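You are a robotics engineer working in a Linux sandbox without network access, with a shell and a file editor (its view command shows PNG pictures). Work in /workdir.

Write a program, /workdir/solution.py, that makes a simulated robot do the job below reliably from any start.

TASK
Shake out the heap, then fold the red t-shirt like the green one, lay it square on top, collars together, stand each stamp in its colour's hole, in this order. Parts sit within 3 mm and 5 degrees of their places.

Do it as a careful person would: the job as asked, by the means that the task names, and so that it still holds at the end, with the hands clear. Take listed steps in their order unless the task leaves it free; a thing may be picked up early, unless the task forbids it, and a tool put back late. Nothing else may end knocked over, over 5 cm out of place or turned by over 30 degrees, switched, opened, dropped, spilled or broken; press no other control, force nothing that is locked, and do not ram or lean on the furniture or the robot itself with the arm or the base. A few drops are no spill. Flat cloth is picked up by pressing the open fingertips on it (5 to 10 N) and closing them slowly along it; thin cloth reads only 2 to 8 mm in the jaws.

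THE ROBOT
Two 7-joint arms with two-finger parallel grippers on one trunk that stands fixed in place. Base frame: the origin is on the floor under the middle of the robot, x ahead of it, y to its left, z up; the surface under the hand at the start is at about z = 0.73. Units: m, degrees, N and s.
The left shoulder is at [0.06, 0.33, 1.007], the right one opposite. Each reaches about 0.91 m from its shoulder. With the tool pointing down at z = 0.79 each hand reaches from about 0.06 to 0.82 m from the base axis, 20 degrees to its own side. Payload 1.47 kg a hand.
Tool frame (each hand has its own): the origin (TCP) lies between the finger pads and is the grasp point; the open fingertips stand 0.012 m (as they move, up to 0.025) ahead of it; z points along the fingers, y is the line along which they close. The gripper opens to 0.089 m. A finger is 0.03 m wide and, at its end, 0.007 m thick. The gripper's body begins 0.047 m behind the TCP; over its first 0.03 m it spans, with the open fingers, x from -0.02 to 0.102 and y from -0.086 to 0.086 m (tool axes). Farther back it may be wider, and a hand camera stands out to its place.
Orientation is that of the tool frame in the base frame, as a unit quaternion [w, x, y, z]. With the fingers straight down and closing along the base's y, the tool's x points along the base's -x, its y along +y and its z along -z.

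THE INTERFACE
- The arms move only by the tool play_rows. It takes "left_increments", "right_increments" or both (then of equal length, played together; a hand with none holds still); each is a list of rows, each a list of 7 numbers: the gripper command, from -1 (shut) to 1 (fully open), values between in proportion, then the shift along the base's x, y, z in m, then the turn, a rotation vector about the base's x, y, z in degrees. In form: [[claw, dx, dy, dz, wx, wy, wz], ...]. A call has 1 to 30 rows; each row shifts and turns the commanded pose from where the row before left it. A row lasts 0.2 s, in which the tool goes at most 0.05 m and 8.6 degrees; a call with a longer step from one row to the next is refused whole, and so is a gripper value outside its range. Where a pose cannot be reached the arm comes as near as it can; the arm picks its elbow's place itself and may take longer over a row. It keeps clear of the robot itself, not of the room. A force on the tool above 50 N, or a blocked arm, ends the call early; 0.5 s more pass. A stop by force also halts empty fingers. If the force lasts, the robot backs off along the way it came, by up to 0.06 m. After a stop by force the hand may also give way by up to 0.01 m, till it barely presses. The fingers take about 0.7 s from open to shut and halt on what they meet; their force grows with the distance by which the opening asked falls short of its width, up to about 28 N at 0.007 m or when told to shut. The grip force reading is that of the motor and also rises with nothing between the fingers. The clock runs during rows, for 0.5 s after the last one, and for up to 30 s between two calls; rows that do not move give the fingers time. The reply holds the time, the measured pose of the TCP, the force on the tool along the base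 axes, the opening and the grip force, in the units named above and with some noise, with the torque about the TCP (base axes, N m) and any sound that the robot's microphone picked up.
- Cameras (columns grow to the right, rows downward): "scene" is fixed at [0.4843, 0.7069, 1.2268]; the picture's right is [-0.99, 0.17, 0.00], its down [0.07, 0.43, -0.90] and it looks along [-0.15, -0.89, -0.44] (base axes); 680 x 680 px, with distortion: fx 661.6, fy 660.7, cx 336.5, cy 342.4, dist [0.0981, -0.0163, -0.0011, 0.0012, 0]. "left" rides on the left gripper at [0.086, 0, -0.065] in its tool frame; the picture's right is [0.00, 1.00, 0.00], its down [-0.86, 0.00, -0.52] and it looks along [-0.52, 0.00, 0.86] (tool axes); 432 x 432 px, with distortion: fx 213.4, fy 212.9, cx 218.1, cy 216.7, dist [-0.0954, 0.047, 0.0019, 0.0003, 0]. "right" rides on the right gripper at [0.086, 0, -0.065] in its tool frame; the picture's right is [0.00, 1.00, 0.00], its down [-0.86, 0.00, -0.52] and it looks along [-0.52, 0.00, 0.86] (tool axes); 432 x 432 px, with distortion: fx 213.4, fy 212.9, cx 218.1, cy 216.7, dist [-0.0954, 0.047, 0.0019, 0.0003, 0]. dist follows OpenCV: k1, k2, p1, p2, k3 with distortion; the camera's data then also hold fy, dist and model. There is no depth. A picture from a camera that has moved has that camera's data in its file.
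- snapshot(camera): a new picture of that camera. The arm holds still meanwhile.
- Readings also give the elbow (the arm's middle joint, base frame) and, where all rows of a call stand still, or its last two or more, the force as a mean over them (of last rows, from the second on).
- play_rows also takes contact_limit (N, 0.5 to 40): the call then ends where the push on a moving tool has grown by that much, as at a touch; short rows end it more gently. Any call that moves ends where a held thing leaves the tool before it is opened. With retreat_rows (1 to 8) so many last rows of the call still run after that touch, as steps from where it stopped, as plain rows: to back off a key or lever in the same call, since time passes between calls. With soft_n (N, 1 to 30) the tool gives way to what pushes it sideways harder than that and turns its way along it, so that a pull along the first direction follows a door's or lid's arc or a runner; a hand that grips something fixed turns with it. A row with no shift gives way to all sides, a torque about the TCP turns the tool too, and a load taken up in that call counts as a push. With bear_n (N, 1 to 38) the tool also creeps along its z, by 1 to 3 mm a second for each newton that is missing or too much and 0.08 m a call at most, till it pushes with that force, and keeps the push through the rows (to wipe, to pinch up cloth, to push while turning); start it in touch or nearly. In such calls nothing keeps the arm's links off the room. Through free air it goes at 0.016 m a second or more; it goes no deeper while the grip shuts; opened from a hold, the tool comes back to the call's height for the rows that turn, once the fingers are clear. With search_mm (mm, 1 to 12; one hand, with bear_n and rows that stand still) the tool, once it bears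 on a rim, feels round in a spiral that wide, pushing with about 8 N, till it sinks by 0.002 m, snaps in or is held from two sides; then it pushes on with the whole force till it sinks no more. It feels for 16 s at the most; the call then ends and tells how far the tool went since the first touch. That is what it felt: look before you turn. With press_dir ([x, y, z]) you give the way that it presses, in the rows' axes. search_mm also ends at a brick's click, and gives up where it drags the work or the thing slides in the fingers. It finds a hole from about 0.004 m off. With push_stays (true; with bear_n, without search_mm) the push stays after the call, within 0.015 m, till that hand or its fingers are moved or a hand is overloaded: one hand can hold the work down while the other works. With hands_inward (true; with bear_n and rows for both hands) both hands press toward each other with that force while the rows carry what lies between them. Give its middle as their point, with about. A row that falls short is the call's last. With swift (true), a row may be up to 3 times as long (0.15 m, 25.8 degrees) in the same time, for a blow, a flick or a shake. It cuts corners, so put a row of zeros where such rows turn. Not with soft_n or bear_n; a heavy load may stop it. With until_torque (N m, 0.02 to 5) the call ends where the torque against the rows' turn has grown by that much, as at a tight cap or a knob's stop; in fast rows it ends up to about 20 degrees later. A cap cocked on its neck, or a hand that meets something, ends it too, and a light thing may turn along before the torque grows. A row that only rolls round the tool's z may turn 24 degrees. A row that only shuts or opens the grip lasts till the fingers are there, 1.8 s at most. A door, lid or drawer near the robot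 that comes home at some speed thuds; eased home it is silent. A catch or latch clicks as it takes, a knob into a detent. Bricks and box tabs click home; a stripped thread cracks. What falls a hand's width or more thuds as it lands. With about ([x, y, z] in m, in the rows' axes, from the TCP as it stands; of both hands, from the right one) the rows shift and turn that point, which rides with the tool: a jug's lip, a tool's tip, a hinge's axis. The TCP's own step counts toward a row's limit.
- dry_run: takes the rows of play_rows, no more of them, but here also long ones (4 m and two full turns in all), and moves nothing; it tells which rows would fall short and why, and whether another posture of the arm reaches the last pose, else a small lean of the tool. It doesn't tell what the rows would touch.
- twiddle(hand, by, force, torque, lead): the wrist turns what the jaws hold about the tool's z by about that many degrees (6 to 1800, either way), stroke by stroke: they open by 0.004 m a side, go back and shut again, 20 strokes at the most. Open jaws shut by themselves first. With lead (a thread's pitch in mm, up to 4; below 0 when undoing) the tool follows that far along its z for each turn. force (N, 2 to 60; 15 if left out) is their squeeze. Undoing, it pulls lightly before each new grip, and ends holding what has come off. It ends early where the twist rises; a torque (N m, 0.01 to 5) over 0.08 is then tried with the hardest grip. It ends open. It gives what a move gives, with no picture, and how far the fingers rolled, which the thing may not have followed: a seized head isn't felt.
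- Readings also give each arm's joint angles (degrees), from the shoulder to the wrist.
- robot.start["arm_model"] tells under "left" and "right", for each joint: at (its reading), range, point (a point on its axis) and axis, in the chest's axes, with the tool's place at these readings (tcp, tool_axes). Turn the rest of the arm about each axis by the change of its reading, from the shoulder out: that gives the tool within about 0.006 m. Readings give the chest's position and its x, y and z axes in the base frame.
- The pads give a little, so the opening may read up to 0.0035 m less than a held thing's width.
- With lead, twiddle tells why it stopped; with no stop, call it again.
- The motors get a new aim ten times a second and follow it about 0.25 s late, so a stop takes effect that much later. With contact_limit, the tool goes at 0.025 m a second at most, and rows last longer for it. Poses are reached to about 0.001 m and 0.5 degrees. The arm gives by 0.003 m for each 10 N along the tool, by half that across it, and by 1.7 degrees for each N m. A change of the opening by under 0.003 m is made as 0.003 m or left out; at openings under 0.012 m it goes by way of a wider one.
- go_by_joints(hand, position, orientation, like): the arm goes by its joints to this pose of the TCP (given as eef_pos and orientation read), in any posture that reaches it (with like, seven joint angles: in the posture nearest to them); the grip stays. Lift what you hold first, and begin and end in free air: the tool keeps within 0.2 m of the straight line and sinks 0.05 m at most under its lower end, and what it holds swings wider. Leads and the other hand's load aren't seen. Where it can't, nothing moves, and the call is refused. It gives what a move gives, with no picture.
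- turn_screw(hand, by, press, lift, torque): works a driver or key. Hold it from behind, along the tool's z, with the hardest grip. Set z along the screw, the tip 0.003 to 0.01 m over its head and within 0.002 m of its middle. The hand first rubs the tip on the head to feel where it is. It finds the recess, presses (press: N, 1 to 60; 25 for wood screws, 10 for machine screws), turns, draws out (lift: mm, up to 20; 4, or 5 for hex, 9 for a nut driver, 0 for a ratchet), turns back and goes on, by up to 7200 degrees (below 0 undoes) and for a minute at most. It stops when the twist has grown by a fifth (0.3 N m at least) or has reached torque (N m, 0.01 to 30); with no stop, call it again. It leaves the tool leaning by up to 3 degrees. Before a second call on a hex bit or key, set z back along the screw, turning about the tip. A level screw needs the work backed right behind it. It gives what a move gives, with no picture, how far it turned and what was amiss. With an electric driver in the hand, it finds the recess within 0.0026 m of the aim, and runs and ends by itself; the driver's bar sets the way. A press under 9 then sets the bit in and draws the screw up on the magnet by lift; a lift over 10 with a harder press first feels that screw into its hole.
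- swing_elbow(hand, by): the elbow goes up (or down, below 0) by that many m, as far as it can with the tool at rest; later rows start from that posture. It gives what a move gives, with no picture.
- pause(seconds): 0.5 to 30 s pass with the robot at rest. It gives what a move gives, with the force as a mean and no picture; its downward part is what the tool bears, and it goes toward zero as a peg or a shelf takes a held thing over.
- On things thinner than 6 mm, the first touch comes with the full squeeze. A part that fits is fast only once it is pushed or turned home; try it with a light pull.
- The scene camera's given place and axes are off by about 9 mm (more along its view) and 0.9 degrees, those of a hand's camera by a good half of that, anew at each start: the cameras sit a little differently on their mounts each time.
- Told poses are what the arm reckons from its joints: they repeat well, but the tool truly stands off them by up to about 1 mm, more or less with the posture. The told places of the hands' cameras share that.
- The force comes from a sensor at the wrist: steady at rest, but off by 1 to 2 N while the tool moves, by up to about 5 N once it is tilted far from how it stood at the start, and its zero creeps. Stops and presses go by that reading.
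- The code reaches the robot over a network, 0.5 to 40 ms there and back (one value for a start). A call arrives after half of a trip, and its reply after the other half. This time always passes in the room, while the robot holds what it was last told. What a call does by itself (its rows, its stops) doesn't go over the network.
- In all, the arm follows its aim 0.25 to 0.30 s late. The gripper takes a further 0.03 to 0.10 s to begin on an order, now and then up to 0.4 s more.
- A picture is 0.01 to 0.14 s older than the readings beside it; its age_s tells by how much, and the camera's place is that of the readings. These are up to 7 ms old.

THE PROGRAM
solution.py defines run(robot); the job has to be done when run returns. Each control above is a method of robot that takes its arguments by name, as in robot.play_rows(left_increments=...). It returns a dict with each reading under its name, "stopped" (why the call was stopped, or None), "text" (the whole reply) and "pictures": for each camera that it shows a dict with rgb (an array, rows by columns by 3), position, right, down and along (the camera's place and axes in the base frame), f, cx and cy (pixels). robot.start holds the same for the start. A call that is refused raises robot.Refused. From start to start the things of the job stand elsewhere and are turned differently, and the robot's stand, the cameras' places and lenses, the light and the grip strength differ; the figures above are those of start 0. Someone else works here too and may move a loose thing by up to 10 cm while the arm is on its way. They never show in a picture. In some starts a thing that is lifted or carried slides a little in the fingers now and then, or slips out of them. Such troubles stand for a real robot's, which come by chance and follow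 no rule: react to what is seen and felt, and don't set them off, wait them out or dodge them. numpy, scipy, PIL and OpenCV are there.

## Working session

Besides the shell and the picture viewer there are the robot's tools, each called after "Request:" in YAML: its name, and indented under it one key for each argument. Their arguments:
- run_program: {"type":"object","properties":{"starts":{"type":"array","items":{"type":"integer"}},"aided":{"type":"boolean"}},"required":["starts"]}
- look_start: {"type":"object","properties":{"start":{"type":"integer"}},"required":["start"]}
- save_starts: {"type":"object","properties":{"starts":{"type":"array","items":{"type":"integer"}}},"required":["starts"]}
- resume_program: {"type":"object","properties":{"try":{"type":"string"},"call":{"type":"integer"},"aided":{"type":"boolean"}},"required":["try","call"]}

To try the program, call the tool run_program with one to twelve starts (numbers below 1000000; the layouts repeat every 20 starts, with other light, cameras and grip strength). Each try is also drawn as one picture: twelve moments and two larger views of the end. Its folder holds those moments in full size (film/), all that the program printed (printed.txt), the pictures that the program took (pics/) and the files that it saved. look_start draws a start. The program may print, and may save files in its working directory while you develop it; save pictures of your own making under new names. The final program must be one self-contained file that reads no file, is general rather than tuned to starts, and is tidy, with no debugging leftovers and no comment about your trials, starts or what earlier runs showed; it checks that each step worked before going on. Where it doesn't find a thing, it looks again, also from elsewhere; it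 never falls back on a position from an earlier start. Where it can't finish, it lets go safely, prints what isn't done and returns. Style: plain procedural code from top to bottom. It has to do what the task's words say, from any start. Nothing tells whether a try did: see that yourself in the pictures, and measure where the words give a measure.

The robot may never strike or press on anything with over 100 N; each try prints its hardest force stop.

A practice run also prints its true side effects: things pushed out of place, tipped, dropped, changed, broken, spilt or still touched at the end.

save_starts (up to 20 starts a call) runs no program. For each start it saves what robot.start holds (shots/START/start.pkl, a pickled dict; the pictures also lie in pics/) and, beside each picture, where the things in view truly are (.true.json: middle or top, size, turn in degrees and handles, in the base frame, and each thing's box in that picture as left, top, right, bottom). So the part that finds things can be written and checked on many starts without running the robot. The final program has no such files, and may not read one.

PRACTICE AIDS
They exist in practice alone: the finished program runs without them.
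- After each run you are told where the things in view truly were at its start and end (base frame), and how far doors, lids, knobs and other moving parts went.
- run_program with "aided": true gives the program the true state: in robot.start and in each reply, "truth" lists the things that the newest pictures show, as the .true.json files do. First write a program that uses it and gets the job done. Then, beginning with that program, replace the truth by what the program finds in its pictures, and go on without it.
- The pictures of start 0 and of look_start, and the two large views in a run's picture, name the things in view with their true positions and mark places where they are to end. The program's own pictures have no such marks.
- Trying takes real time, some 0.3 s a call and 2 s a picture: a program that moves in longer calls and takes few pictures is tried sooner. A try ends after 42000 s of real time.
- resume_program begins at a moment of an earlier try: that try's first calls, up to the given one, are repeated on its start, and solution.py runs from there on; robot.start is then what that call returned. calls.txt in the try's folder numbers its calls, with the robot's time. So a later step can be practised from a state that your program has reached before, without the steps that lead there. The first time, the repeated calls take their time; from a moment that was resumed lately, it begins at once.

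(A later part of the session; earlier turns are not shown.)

View /workdir/tmp/a.png

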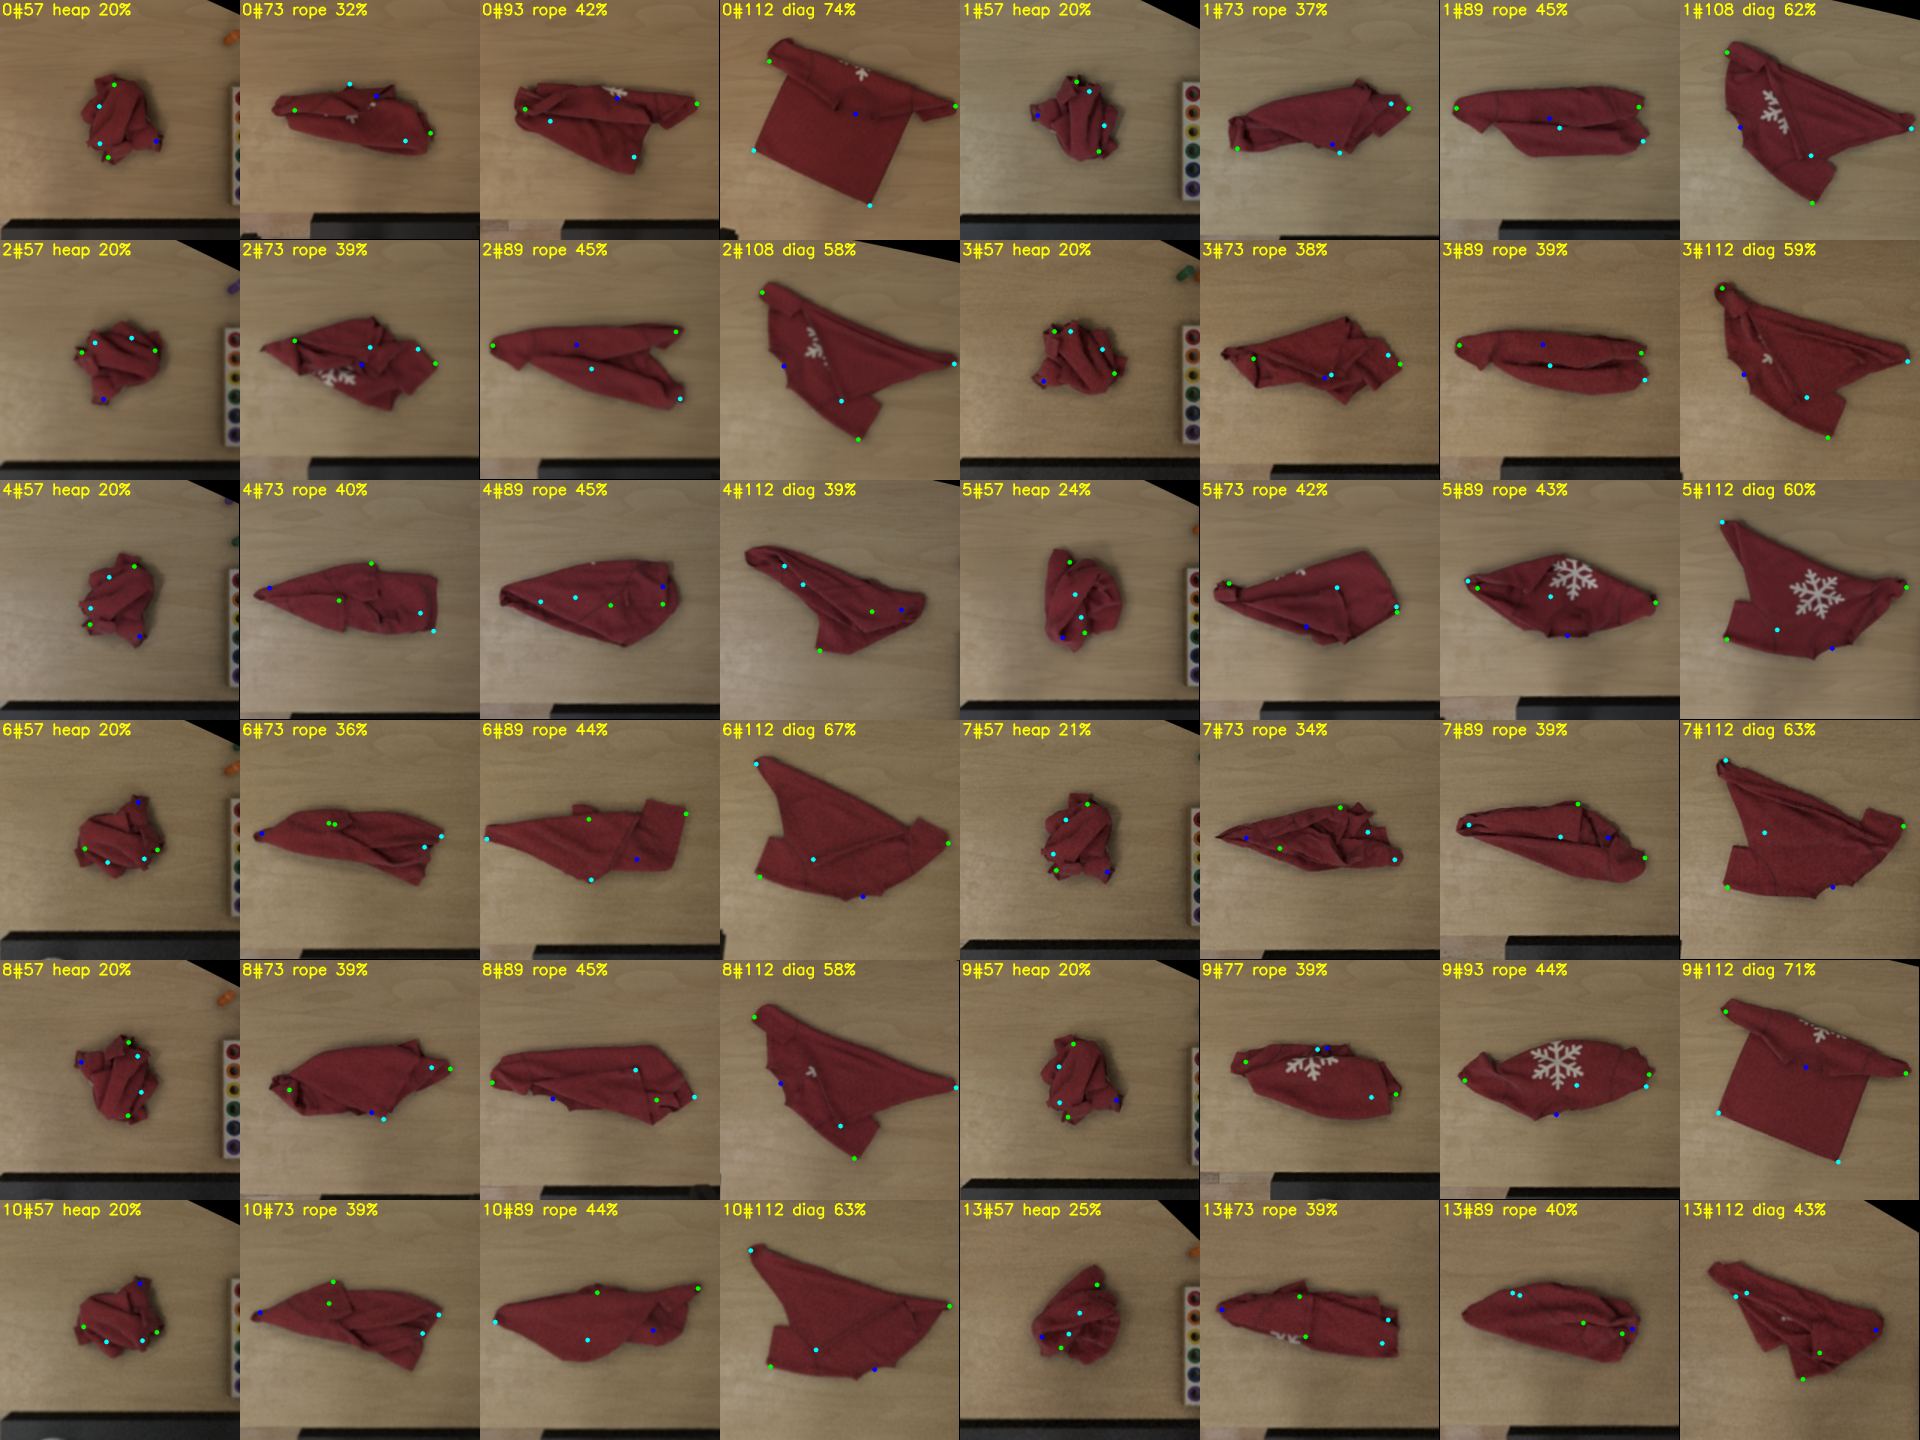

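```bash
cd /workdir && ls -la . src dev tmp | head -120 && wc -l src/* dev/*.py
```

```text
.:
total 108
drwxr-xr-x 10 agent agent  4096 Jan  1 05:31 .
drwxr-xr-x 22 root  root   4096 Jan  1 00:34 ..
drwxr-xr-x  2 agent agent  4096 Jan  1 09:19 __pycache__
drwxr-xr-x  2 agent agent  4096 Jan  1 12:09 dev
drwxr-xr-x  2 agent agent  4096 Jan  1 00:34 pics
drwxr-xr-x 68 agent agent  4096 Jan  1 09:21 runs
drwxr-xr-x 22 agent agent  4096 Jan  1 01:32 shots
-rw-r--r--  1 agent agent 64555 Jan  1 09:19 solution.py
drwxr-xr-x  2 agent agent  4096 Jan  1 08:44 src
drwxr-xr-x  3 agent agent  4096 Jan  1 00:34 start0
drwxr-xr-x  2 agent agent  4096 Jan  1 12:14 tmp

dev:
total 108
drwxr-xr-x  2 agent agent 4096 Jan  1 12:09 .
drwxr-xr-x 10 agent agent 4096 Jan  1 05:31 ..
-rw-r--r--  1 agent agent 6470 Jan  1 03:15 base.py
-rwxr-xr-x  1 agent agent  143 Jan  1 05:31 build.sh
-rw-r--r--  1 agent agent 7652 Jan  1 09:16 cfake.py
-rw-r--r--  1 agent agent 1789 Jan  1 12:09 crep.py
-rw-r--r--  1 agent agent  723 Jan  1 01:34 e1.py
-rw-r--r--  1 agent agent 2378 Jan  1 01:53 e2.py
-rw-r--r--  1 agent agent 6652 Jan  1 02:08 e3.py
-rw-r--r--  1 agent agent 1438 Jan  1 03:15 e4.py
-rw-r--r--  1 agent agent  748 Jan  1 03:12 events.py
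-rw-r--r--  1 agent agent 1830 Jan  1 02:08 fake.py
-rw-r--r--  1 agent agent 1326 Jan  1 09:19 film.py
-rw-r--r--  1 agent agent 1257 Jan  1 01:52 ids.py
-rw-r--r--  1 agent agent 3725 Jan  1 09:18 kfake.py
-rw-r--r--  1 agent agent 1146 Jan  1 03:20 kin.py
-rw-r--r--  1 agent agent  415 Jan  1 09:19 m_full.py
-rw-r--r--  1 agent agent  767 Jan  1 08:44 m_stamps.py
-rw-r--r--  1 agent agent 1955 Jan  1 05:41 off.py
-rw-r--r--  1 agent agent 1031 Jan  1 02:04 sheet.py
-rw-r--r--  1 agent agent 1844 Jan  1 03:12 show.py
-rw-r--r--  1 agent agent  811 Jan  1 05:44 srep.py
-rw-r--r--  1 agent agent 1738 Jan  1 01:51 vis.py
-rw-r--r--  1 agent agent 2265 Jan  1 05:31 wrap.py

src:
total 80
drwxr-xr-x  2 agent agent  4096 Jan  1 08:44 .
drwxr-xr-x 10 agent agent  4096 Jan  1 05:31 ..
-rw-r--r--  1 agent agent  1560 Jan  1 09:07 a_head.py
-rw-r--r--  1 agent agent 11156 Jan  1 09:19 b_motion.py
-rw-r--r--  1 agent agent  9911 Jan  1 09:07 c_see.py
-rw-r--r--  1 agent agent  6262 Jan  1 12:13 d_shirt.py
-rw-r--r--  1 agent agent 18190 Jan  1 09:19 e_cloth.py
-rw-r--r--  1 agent agent 11988 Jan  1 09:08 f_stamps.py
-rw-r--r--  1 agent agent   989 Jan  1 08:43 g_main.py

tmp:
total 99696
drwxr-xr-x  2 agent agent     4096 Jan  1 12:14 .
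drwxr-xr-x 10 agent agent     4096 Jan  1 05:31 ..
-rw-r--r--  1 agent agent  3022110 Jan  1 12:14 a.png
-rw-r--r--  1 agent agent      677 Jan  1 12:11 c1.py
-rw-r--r--  1 agent agent      577 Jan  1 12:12 c2.py
-rw-r--r--  1 agent agent      816 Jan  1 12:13 c3.py
-rw-r--r--  1 agent agent     1139 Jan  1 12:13 c4.py
-rw-r--r--  1 agent agent      399 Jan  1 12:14 c5.py
-rw-r--r--  1 agent agent    68181 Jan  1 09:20 f1.png
-rw-r--r--  1 agent agent   176542 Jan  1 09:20 f2.png
-rw-r--r--  1 agent agent   223082 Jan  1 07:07 f3.png
-rw-r--r--  1 agent agent   248859 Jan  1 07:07 f4.png
-rw-r--r--  1 agent agent   215315 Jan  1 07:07 f5.png
-rw-r--r--  1 agent agent    17446 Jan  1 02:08 log.txt
-rw-r--r--  1 agent agent  4011618 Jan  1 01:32 m_left.png
-rw-r--r--  1 agent agent  3962892 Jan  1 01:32 m_right.png
-rw-r--r--  1 agent agent  3918418 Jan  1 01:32 m_scene.png
-rw-r--r--  1 agent agent     1434 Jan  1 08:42 ms.py
-rw-r--r--  1 agent agent      695 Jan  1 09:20 o1
-rw-r--r--  1 agent agent     2487 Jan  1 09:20 o2
-rw-r--r--  1 agent agent      333 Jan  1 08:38 s1.py
-rw-r--r--  1 agent agent     1465 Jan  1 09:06 s10.py
-rw-r--r--  1 agent agent      733 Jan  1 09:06 s11.py
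-rw-r--r--  1 agent agent     1570 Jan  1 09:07 s12.py
-rw-r--r--  1 agent agent     1314 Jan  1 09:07 s13.py
-rw-r--r--  1 agent agent     1346 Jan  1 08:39 s2.py
-rw-r--r--  1 agent agent      777 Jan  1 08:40 s3.py
-rw-r--r--  1 agent agent      680 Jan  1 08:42 s4.py
-rw-r--r--  1 agent agent      947 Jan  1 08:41 s5.py
-rw-r--r--  1 agent agent      954 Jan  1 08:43 s6.py
-rw-r--r--  1 agent agent      973 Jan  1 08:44 s7.py
-rw-r--r--  1 agent agent      566 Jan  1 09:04 s8.py
-rw-r--r--  1 agent agent     1570 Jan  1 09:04 s9.py
-rw-r--r--  1 agent agent 86070780 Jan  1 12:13 states011.pkl
-rw-r--r--  1 agent agent     1436 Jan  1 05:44 t1.py
-rw-r--r--  1 agent agent     1238 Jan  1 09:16 t2.py
-rw-r--r--  1 agent agent      395 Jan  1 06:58 t3.py
-rw-r--r--  1 agent agent     1468 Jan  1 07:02 t4.py
-rw-r--r--  1 agent agent      876 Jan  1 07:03 t5.py
-rw-r--r--  1 agent agent      758 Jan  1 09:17 t6.py
-rw-r--r--  1 agent agent     1015 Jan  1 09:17 t7.py
-rw-r--r--  1 agent agent     1424 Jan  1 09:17 t8.py
    55 src/a_head.py
   221 src/b_motion.py
   207 src/c_see.py
   128 src/d_shirt.py
   349 src/e_cloth.py
   226 src/f_stamps.py
    22 src/g_main.py
   151 dev/base.py
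   111 dev/cfake.py
    30 dev/crep.py
    19 dev/e1.py
    43 dev/e2.py
   126 dev/e3.py
    26 dev/e4.py
    10 dev/events.py
    26 dev/fake.py
    38 dev/film.py
     4 dev/ids.py
    61 dev/kfake.py
    26 dev/kin.py
    11 dev/m_full.py
    18 dev/m_stamps.py
    40 dev/off.py
    20 dev/sheet.py
    34 dev/show.py
    13 dev/srep.py
    32 dev/vis.py
    47 dev/wrap.py
  2094 total
```

```bash
cd /workdir && cat src/a_head.py src/b_motion.py
```

```text
"""Shake out a t-shirt, fold it, lay it on the folded one and stand the stamps in their holes.

A hand's state is (x, y, z, yaw, lean x, lean y, opening): the hand's camera looks toward
`yaw`, the fingers close across that direction and point `lean` degrees off straight down.
"""
import time

import cv2
import numpy as np
from scipy.ndimage import map_coordinates
from scipy.optimize import least_squares, linear_sum_assignment
from scipy.spatial.transform import Rotation

HANDS = ('left', 'right')
DOWN = np.diag([-1.0, 1.0, -1.0])
TABLE = 0.73
WIDE = 0.0888
HOME = {'left': (0.44, 0.40, 1.10), 'right': (0.52, -0.27, 1.12)}
CAMERA = np.array([0.086, 0, -0.065])

STRIP_Z = TABLE + 0.024
RING_RADIUS = 0.020
RING_PITCH = 0.0462
STAMP_RADIUS = 0.011
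STAMP_HEIGHT = 0.056

# Shares of red, green and blue under white light: the six colours, the tray's card and the table.
COLOURS = ('red', 'orange', 'yellow', 'green', 'blue', 'purple')
TINTS = np.array([(0.572, 0.209, 0.219), (0.551, 0.302, 0.147), (0.475, 0.401, 0.124), (0.270, 0.417, 0.313),
                  (0.261, 0.303, 0.436), (0.333, 0.233, 0.434), (0.447, 0.345, 0.208)])
WOOD = np.array([0.383, 0.338, 0.279])

state = {}


def unit(v):
    return np.asarray(v, float) / max(np.linalg.norm(v), 1e-9)


def length(v):
    return np.linalg.norm(v, axis=-1)


def angle(v):
    return float(np.degrees(np.arctan2(v[1], v[0])))


def heading(degrees):
    return np.stack([np.cos(np.radians(degrees)), np.sin(np.radians(degrees))], -1)


def wrap(degrees):
    return (degrees + 180) % 360 - 180


# ---------------------------------------------------------------- moving

def at(xy=None, z=None, yaw=None, lean=None, width=None):
    """A hand's state; what is left out stays as it was."""
    s = np.full(7, np.nan)
    for place, value in ((slice(0, 2), xy), (2, z), (3, yaw), (slice(4, 6), lean), (6, width)):
        if value is not None:
            s[place] = value
    return s


def filled(first, *changes):
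    """The states that follow from a first one by a series of changes."""
    states = [first]
    for change in changes:
        states.append(np.where(np.isnan(change), states[-1], change))
    return np.array(states)


def frame(s):
    lean = Rotation.from_rotvec(s[..., [5, 4, 4]] * [1, -1, 0], degrees=True)
    return (lean * Rotation.from_rotvec(s[..., 3:4] * [0, 0, 1], degrees=True)).as_matrix() @ DOWN


def reading(hand, name):
    return np.array(state['reply'][hand + '_' + name], float)


def tool_axes(hand):
    return Rotation.from_quat(np.roll(reading(hand, 'orientation'), -1)).as_matrix()


def measured(hand, near):
    """The state that the hand reads, with the opening and the nearest yaw of `near`."""
    axes = tool_axes(hand)
    lean = unit(axes[:2, 2]) * np.degrees(np.arccos(np.clip(-axes[2, 2], -1, 1)))
    level = Rotation.from_rotvec([-lean[1], lean[0], 0], degrees=True).apply(axes[:, 0])
    return np.array([*reading(hand, 'eef_pos'), near[3] + wrap(angle(-level) - near[3]), *lean, near[6]])


def call(name, **arguments):
    state['reply'] = getattr(state['robot'], name)(**arguments)
    return state['reply']


def go(*legs, **options):
    """Moves along straight legs, each {hand: state}; tells whether the end was reached.

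    A leg may also give its least number of `rows`, or the longest `step` of a row.
    """
    hands = [h for h in HANDS if any(h in leg for leg in legs)]
    track = {h: [state['aim'][h]] for h in hands}
    for leg in legs:
        ends = {h: filled(track[h][-1], leg.get(h, at())) for h in hands}
        step = leg.get('step', 0.048)
        need = max(max(length((b - a)[:3]) / step, length((b - a)[3:6]) / (160 * max(step, 0.048))) for a, b in ends.values())
        rows = max(leg.get('rows', 1), int(np.ceil(need)))
        for h, (a, b) in ends.items():
            track[h] += list(np.linspace(a, b, rows + 1)[1:])
    for first in range(0, len(track[hands[0]]) - 1, 30):
        part = {h: np.array(track[h][first:first + 31]) for h in hands}
        rows = {}
        for h, s in part.items():
            turns = Rotation.from_matrix(frame(s[1:]) @ frame(s[:-1]).transpose(0, 2, 1)).as_rotvec(degrees=True)
            rows[h + '_increments'] = np.c_[np.clip(2 * s[1:, 6] / WIDE - 1, -1, 1), np.diff(s[:, :3], axis=0), turns].tolist()
        reply = call('play_rows', **rows, **options)
        short = bool(reply['stopped']) or 'out of reach' in reply['text']
        for h, s in part.items():
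            nearest = s[np.argmin(length(s[:, :3] - reading(h, 'eef_pos')))]
            state['aim'][h] = measured(h, nearest) if short else s[-1]
        if short:
            return False
    return True


def shoulder(hand):
    return np.array(state['model'][hand]['point'][0]) + state['chest']


def reach_lean(hand, xy, z):
    """The least lean, away from the shoulder or toward it, at which the arm reaches a place with ease."""
    away = np.asarray(xy) - shoulder(hand)[:2]
    leans = np.arange(-30.0, 65.0)
    cos, sin = heading(leans).T
    out = length(away) - 0.076 * cos - 0.247 * sin
    wrist = np.hypot(out, z - shoulder(hand)[2] + 0.247 * cos - 0.076 * sin)
    return unit(away) * leans[np.argmin(np.maximum(wrist - 0.61, 0) + np.maximum(0.16 - out, 0) + 1e-5 * np.abs(leans))]


# ---------------------------------------------------------------- choosing postures

TOOL_BALLS = np.array([[0, 0, -0.25], [0, 0, -0.17], [0, 0, -0.10], [0, 0.045, -0.06], [0, -0.045, -0.06], [0.085, 0, -0.075], [0, 0, 0]])
BALL_RADII = np.array([0.08, 0.065, 0.06, 0.08, 0.06, 0.05, 0.05, 0.045, 0.045, 0.042, 0.03, 0.03, 0.027, 0.025])
ELBOW_TO_WALL = 0.16
ELBOW_TILTS = np.array([(0, 0), (90, 20), (90, 33), (90, 48), (-90, -20), (-90, -33), (-90, -48), (-90, 15), (90, -33), (-90, 33)])


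def arm_pose(hand, joints):
    """For many sets of joint angles: the TCP, the tool's axes and each joint's point and axis."""
    model = state['model'][hand]
    axes, origin = np.tile(np.eye(3), (len(joints), 1, 1)), np.tile(state['chest'], (len(joints), 1))
    points, directions = [], []
    for point, axis, change in zip(np.array(model['point']), np.array(model['axis']), (joints - model['at']).T):
        points.append(axes @ point + origin)
        directions.append(axes @ axis)
        axes = axes @ Rotation.from_rotvec(np.outer(change, axis), degrees=True).as_matrix()
        origin = points[-1] - axes @ point
    return axes @ model['tcp'] + origin, axes @ np.array(model['tool_axes']).T, np.stack(points, 1), np.stack(directions, 1)


def step_toward(hand, joints, states):
    """One least-norm step of the joints toward the states, as the robot's own solver takes it."""
    tcp, axes, points, directions = arm_pose(hand, joints)
    jacobian = np.concatenate([np.cross(directions, tcp[:, None] - points), directions], 2)
    error = np.c_[states[:, :3] - tcp, Rotation.from_matrix(frame(states) @ axes.transpose(0, 2, 1)).as_rotvec()]
    push = np.linalg.solve(jacobian.transpose(0, 2, 1) @ jacobian + 1e-4 * np.eye(6), error[..., None])
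    return joints + np.clip(np.degrees(jacobian @ push)[..., 0], -30, 30)


def arm_balls(hand, joints):
    """Balls that cover the arm, and the room (m) left to the wall, the robot's own parts and the arm's limits."""
    tcp, axes, points, directions = arm_pose(hand, joints)
    top, elbow, wrist = points[:, 1], points[:, 3], points[:, 5]
    links = np.stack([(top + elbow) / 2, elbow, elbow - 0.06 * directions[:, 3], (2 * elbow + wrist) / 3, (elbow + 2 * wrist) / 3,
                      wrist - 0.045 * directions[:, 5], wrist + 0.045 * directions[:, 5]], 1)
    balls = np.concatenate([links, tcp[:, None] + TOOL_BALLS @ axes.transpose(0, 2, 1)], 1)
    low, high = np.array(state['model'][hand]['range']).T
    return balls, np.min([(balls[..., 1] - BALL_RADII).min(1) - state['wall'],
                          0.5 * (elbow[:, 1] - state['wall'] - ELBOW_TO_WALL),
                          (length(balls[..., :2]) - BALL_RADII).min(1),
                          (length(balls[:, 9:, :2] - shoulder(hand)[:2]) - BALL_RADII[9:]).min(1) - 0.06,
                          0.002 * np.minimum(joints - low, high - joints).min(1),
                          0.655 - length(wrist - top)], 0)


def way_home(hand, s):
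    """The changes that lift a hand clear of the table and bring it home."""
    return at(z=max(s[2], TABLE + 0.13)), at(HOME[hand][:2], HOME[hand][2], lean=(0, 0), width=WIDE)


def rehearse(hand, ways):
    """Follows each way and the way home with the arm's model, from several postures at its first state.

    Gives for each trial: the way's number, the first posture, the balls along it and the least room.
    """
    number = np.repeat(np.arange(len(ways)), len(ELBOW_TILTS))
    states = np.array([np.r_[way, filled(way[-1], *way_home(hand, way[-1]))[1:]] for way in ways])[number]
    side = 1 if hand == 'right' else -1
    bearing = angle(states[0, 0, :2] - shoulder(hand)[:2])
    swivel, tilt = np.tile(ELBOW_TILTS, (len(ways), 1)).T
    joints = np.tile([0.0, 0, 0, 105, 0, 85, 0], (len(states), 1))
    joints[:, 0], joints[:, 1], joints[:, 2] = side * bearing + swivel, tilt, -swivel
    joints[:, 6] = side * wrap(bearing + 180 - states[:, 0, 3])
    for rounds in range(16):
        joints[:, 1] = np.where((tilt != 0) & (rounds < 12), tilt, joints[:, 1])
        joints = step_toward(hand, joints, states[:, 0])
    first, now = joints, reading(hand, 'joint angles')
    room = np.min([arm_balls(hand, now + (first - now) * share)[1] + 0.03 * (1 - share) for share in (0.25, 0.5, 0.75, 1.0)], 0)
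    track = []
    for a, b in zip(states.transpose(1, 0, 2), states.transpose(1, 0, 2)[1:]):
        steps = int(max(length((b - a)[:, :3]).max() / 0.1, length((b - a)[:, 3:6]).max() / 24)) + 1
        for quarter in np.array_split(np.linspace(a, b, 4 * steps + 1)[1:], 4):
            for between in quarter:
                before, joints = joints, step_toward(hand, joints, between)
                balls, free = arm_balls(hand, joints)
                singular = np.hypot(np.sin(np.radians(joints[:, 1])), np.cos(np.radians(joints[:, 2])))
                room = np.min([room, free, 0.005 * (20 - np.abs(joints - before).max(1)), 0.15 * (singular - 0.25)], 0)
            track.append(balls)
    return number, first, np.stack(track, 1), room


def best_plan(ways, costs=None):
    """Of each hand's possible ways (rows of states, all equally long) the roomiest set.

    Gives its room and {hand: (way, first posture)}; a hand without ways keeps still.
    """
    trials = {}
    for h in HANDS:
        if h in ways:
            number, first, balls, room = rehearse(h, ways[h])
            worth = np.minimum(room, 0.04) + 0.05 * room - 2e-5 * np.abs(first - reading(h, 'joint angles'))[:, :3].max(1)
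            worth -= np.asarray(costs[h])[number] if costs else 0
            ranks = np.argsort(np.argsort(-worth.reshape(-1, len(ELBOW_TILTS)), 1), 1).ravel()
            keep = np.argsort(0.01 * ranks - worth)[:40 if len(ways) == 2 else 300]
            trials[h] = number[keep], first[keep], balls[keep], room[keep], worth[keep]
        else:
            trials[h] = None, None, arm_balls(h, reading(h, 'joint angles')[None])[0][None], np.ones(1), np.zeros(1)
    left, right = trials['left'], trials['right']
    apart = length(left[2][:, None, :, :, None] - right[2][None, :, :, None]) - BALL_RADII - BALL_RADII[:, None]
    apart = apart.min((2, 3, 4))
    worth = left[4][:, None] + right[4] + np.minimum(apart, 0.04) + 0.05 * apart
    picks = dict(zip(HANDS, np.unravel_index(np.argmax(worth), worth.shape)))
    room = min(apart[picks['left'], picks['right']], *(trials[h][3][picks[h]] for h in HANDS))
    state['worth'] = worth.max()
    return room, {h: (np.array(ways[h][trials[h][0][picks[h]]]), trials[h][1][picks[h]]) for h in ways}


def from_home(hand, *changes):
    """A way that begins at the hand's home, already turned to its first yaw."""
    return filled(at(HOME[hand][:2], HOME[hand][2], changes[0][3], (0, 0), state['aim'][hand][6]), *changes)


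def take_posture(hand, s, joints):
    try:
        reply = call('go_by_joints', hand=hand, position=s[:3].tolist(), like=joints.tolist(),
                     orientation=np.roll(Rotation.from_matrix(frame(s)).as_quat(), 1).tolist())
    except state['robot'].Refused:
        return False
    s = np.r_[s[:6], state['aim'][hand][6]]
    state['aim'][hand] = measured(hand, s) if reply['stopped'] else s
    return not reply['stopped']


def begin_plan(plan):
    return all(take_posture(h, way[0], joints) for h, (way, joints) in plan.items())


def go_home(*hands):
    go(*[dict(zip(hands, changes)) for changes in zip(*[way_home(h, state['aim'][h]) for h in hands])])
```

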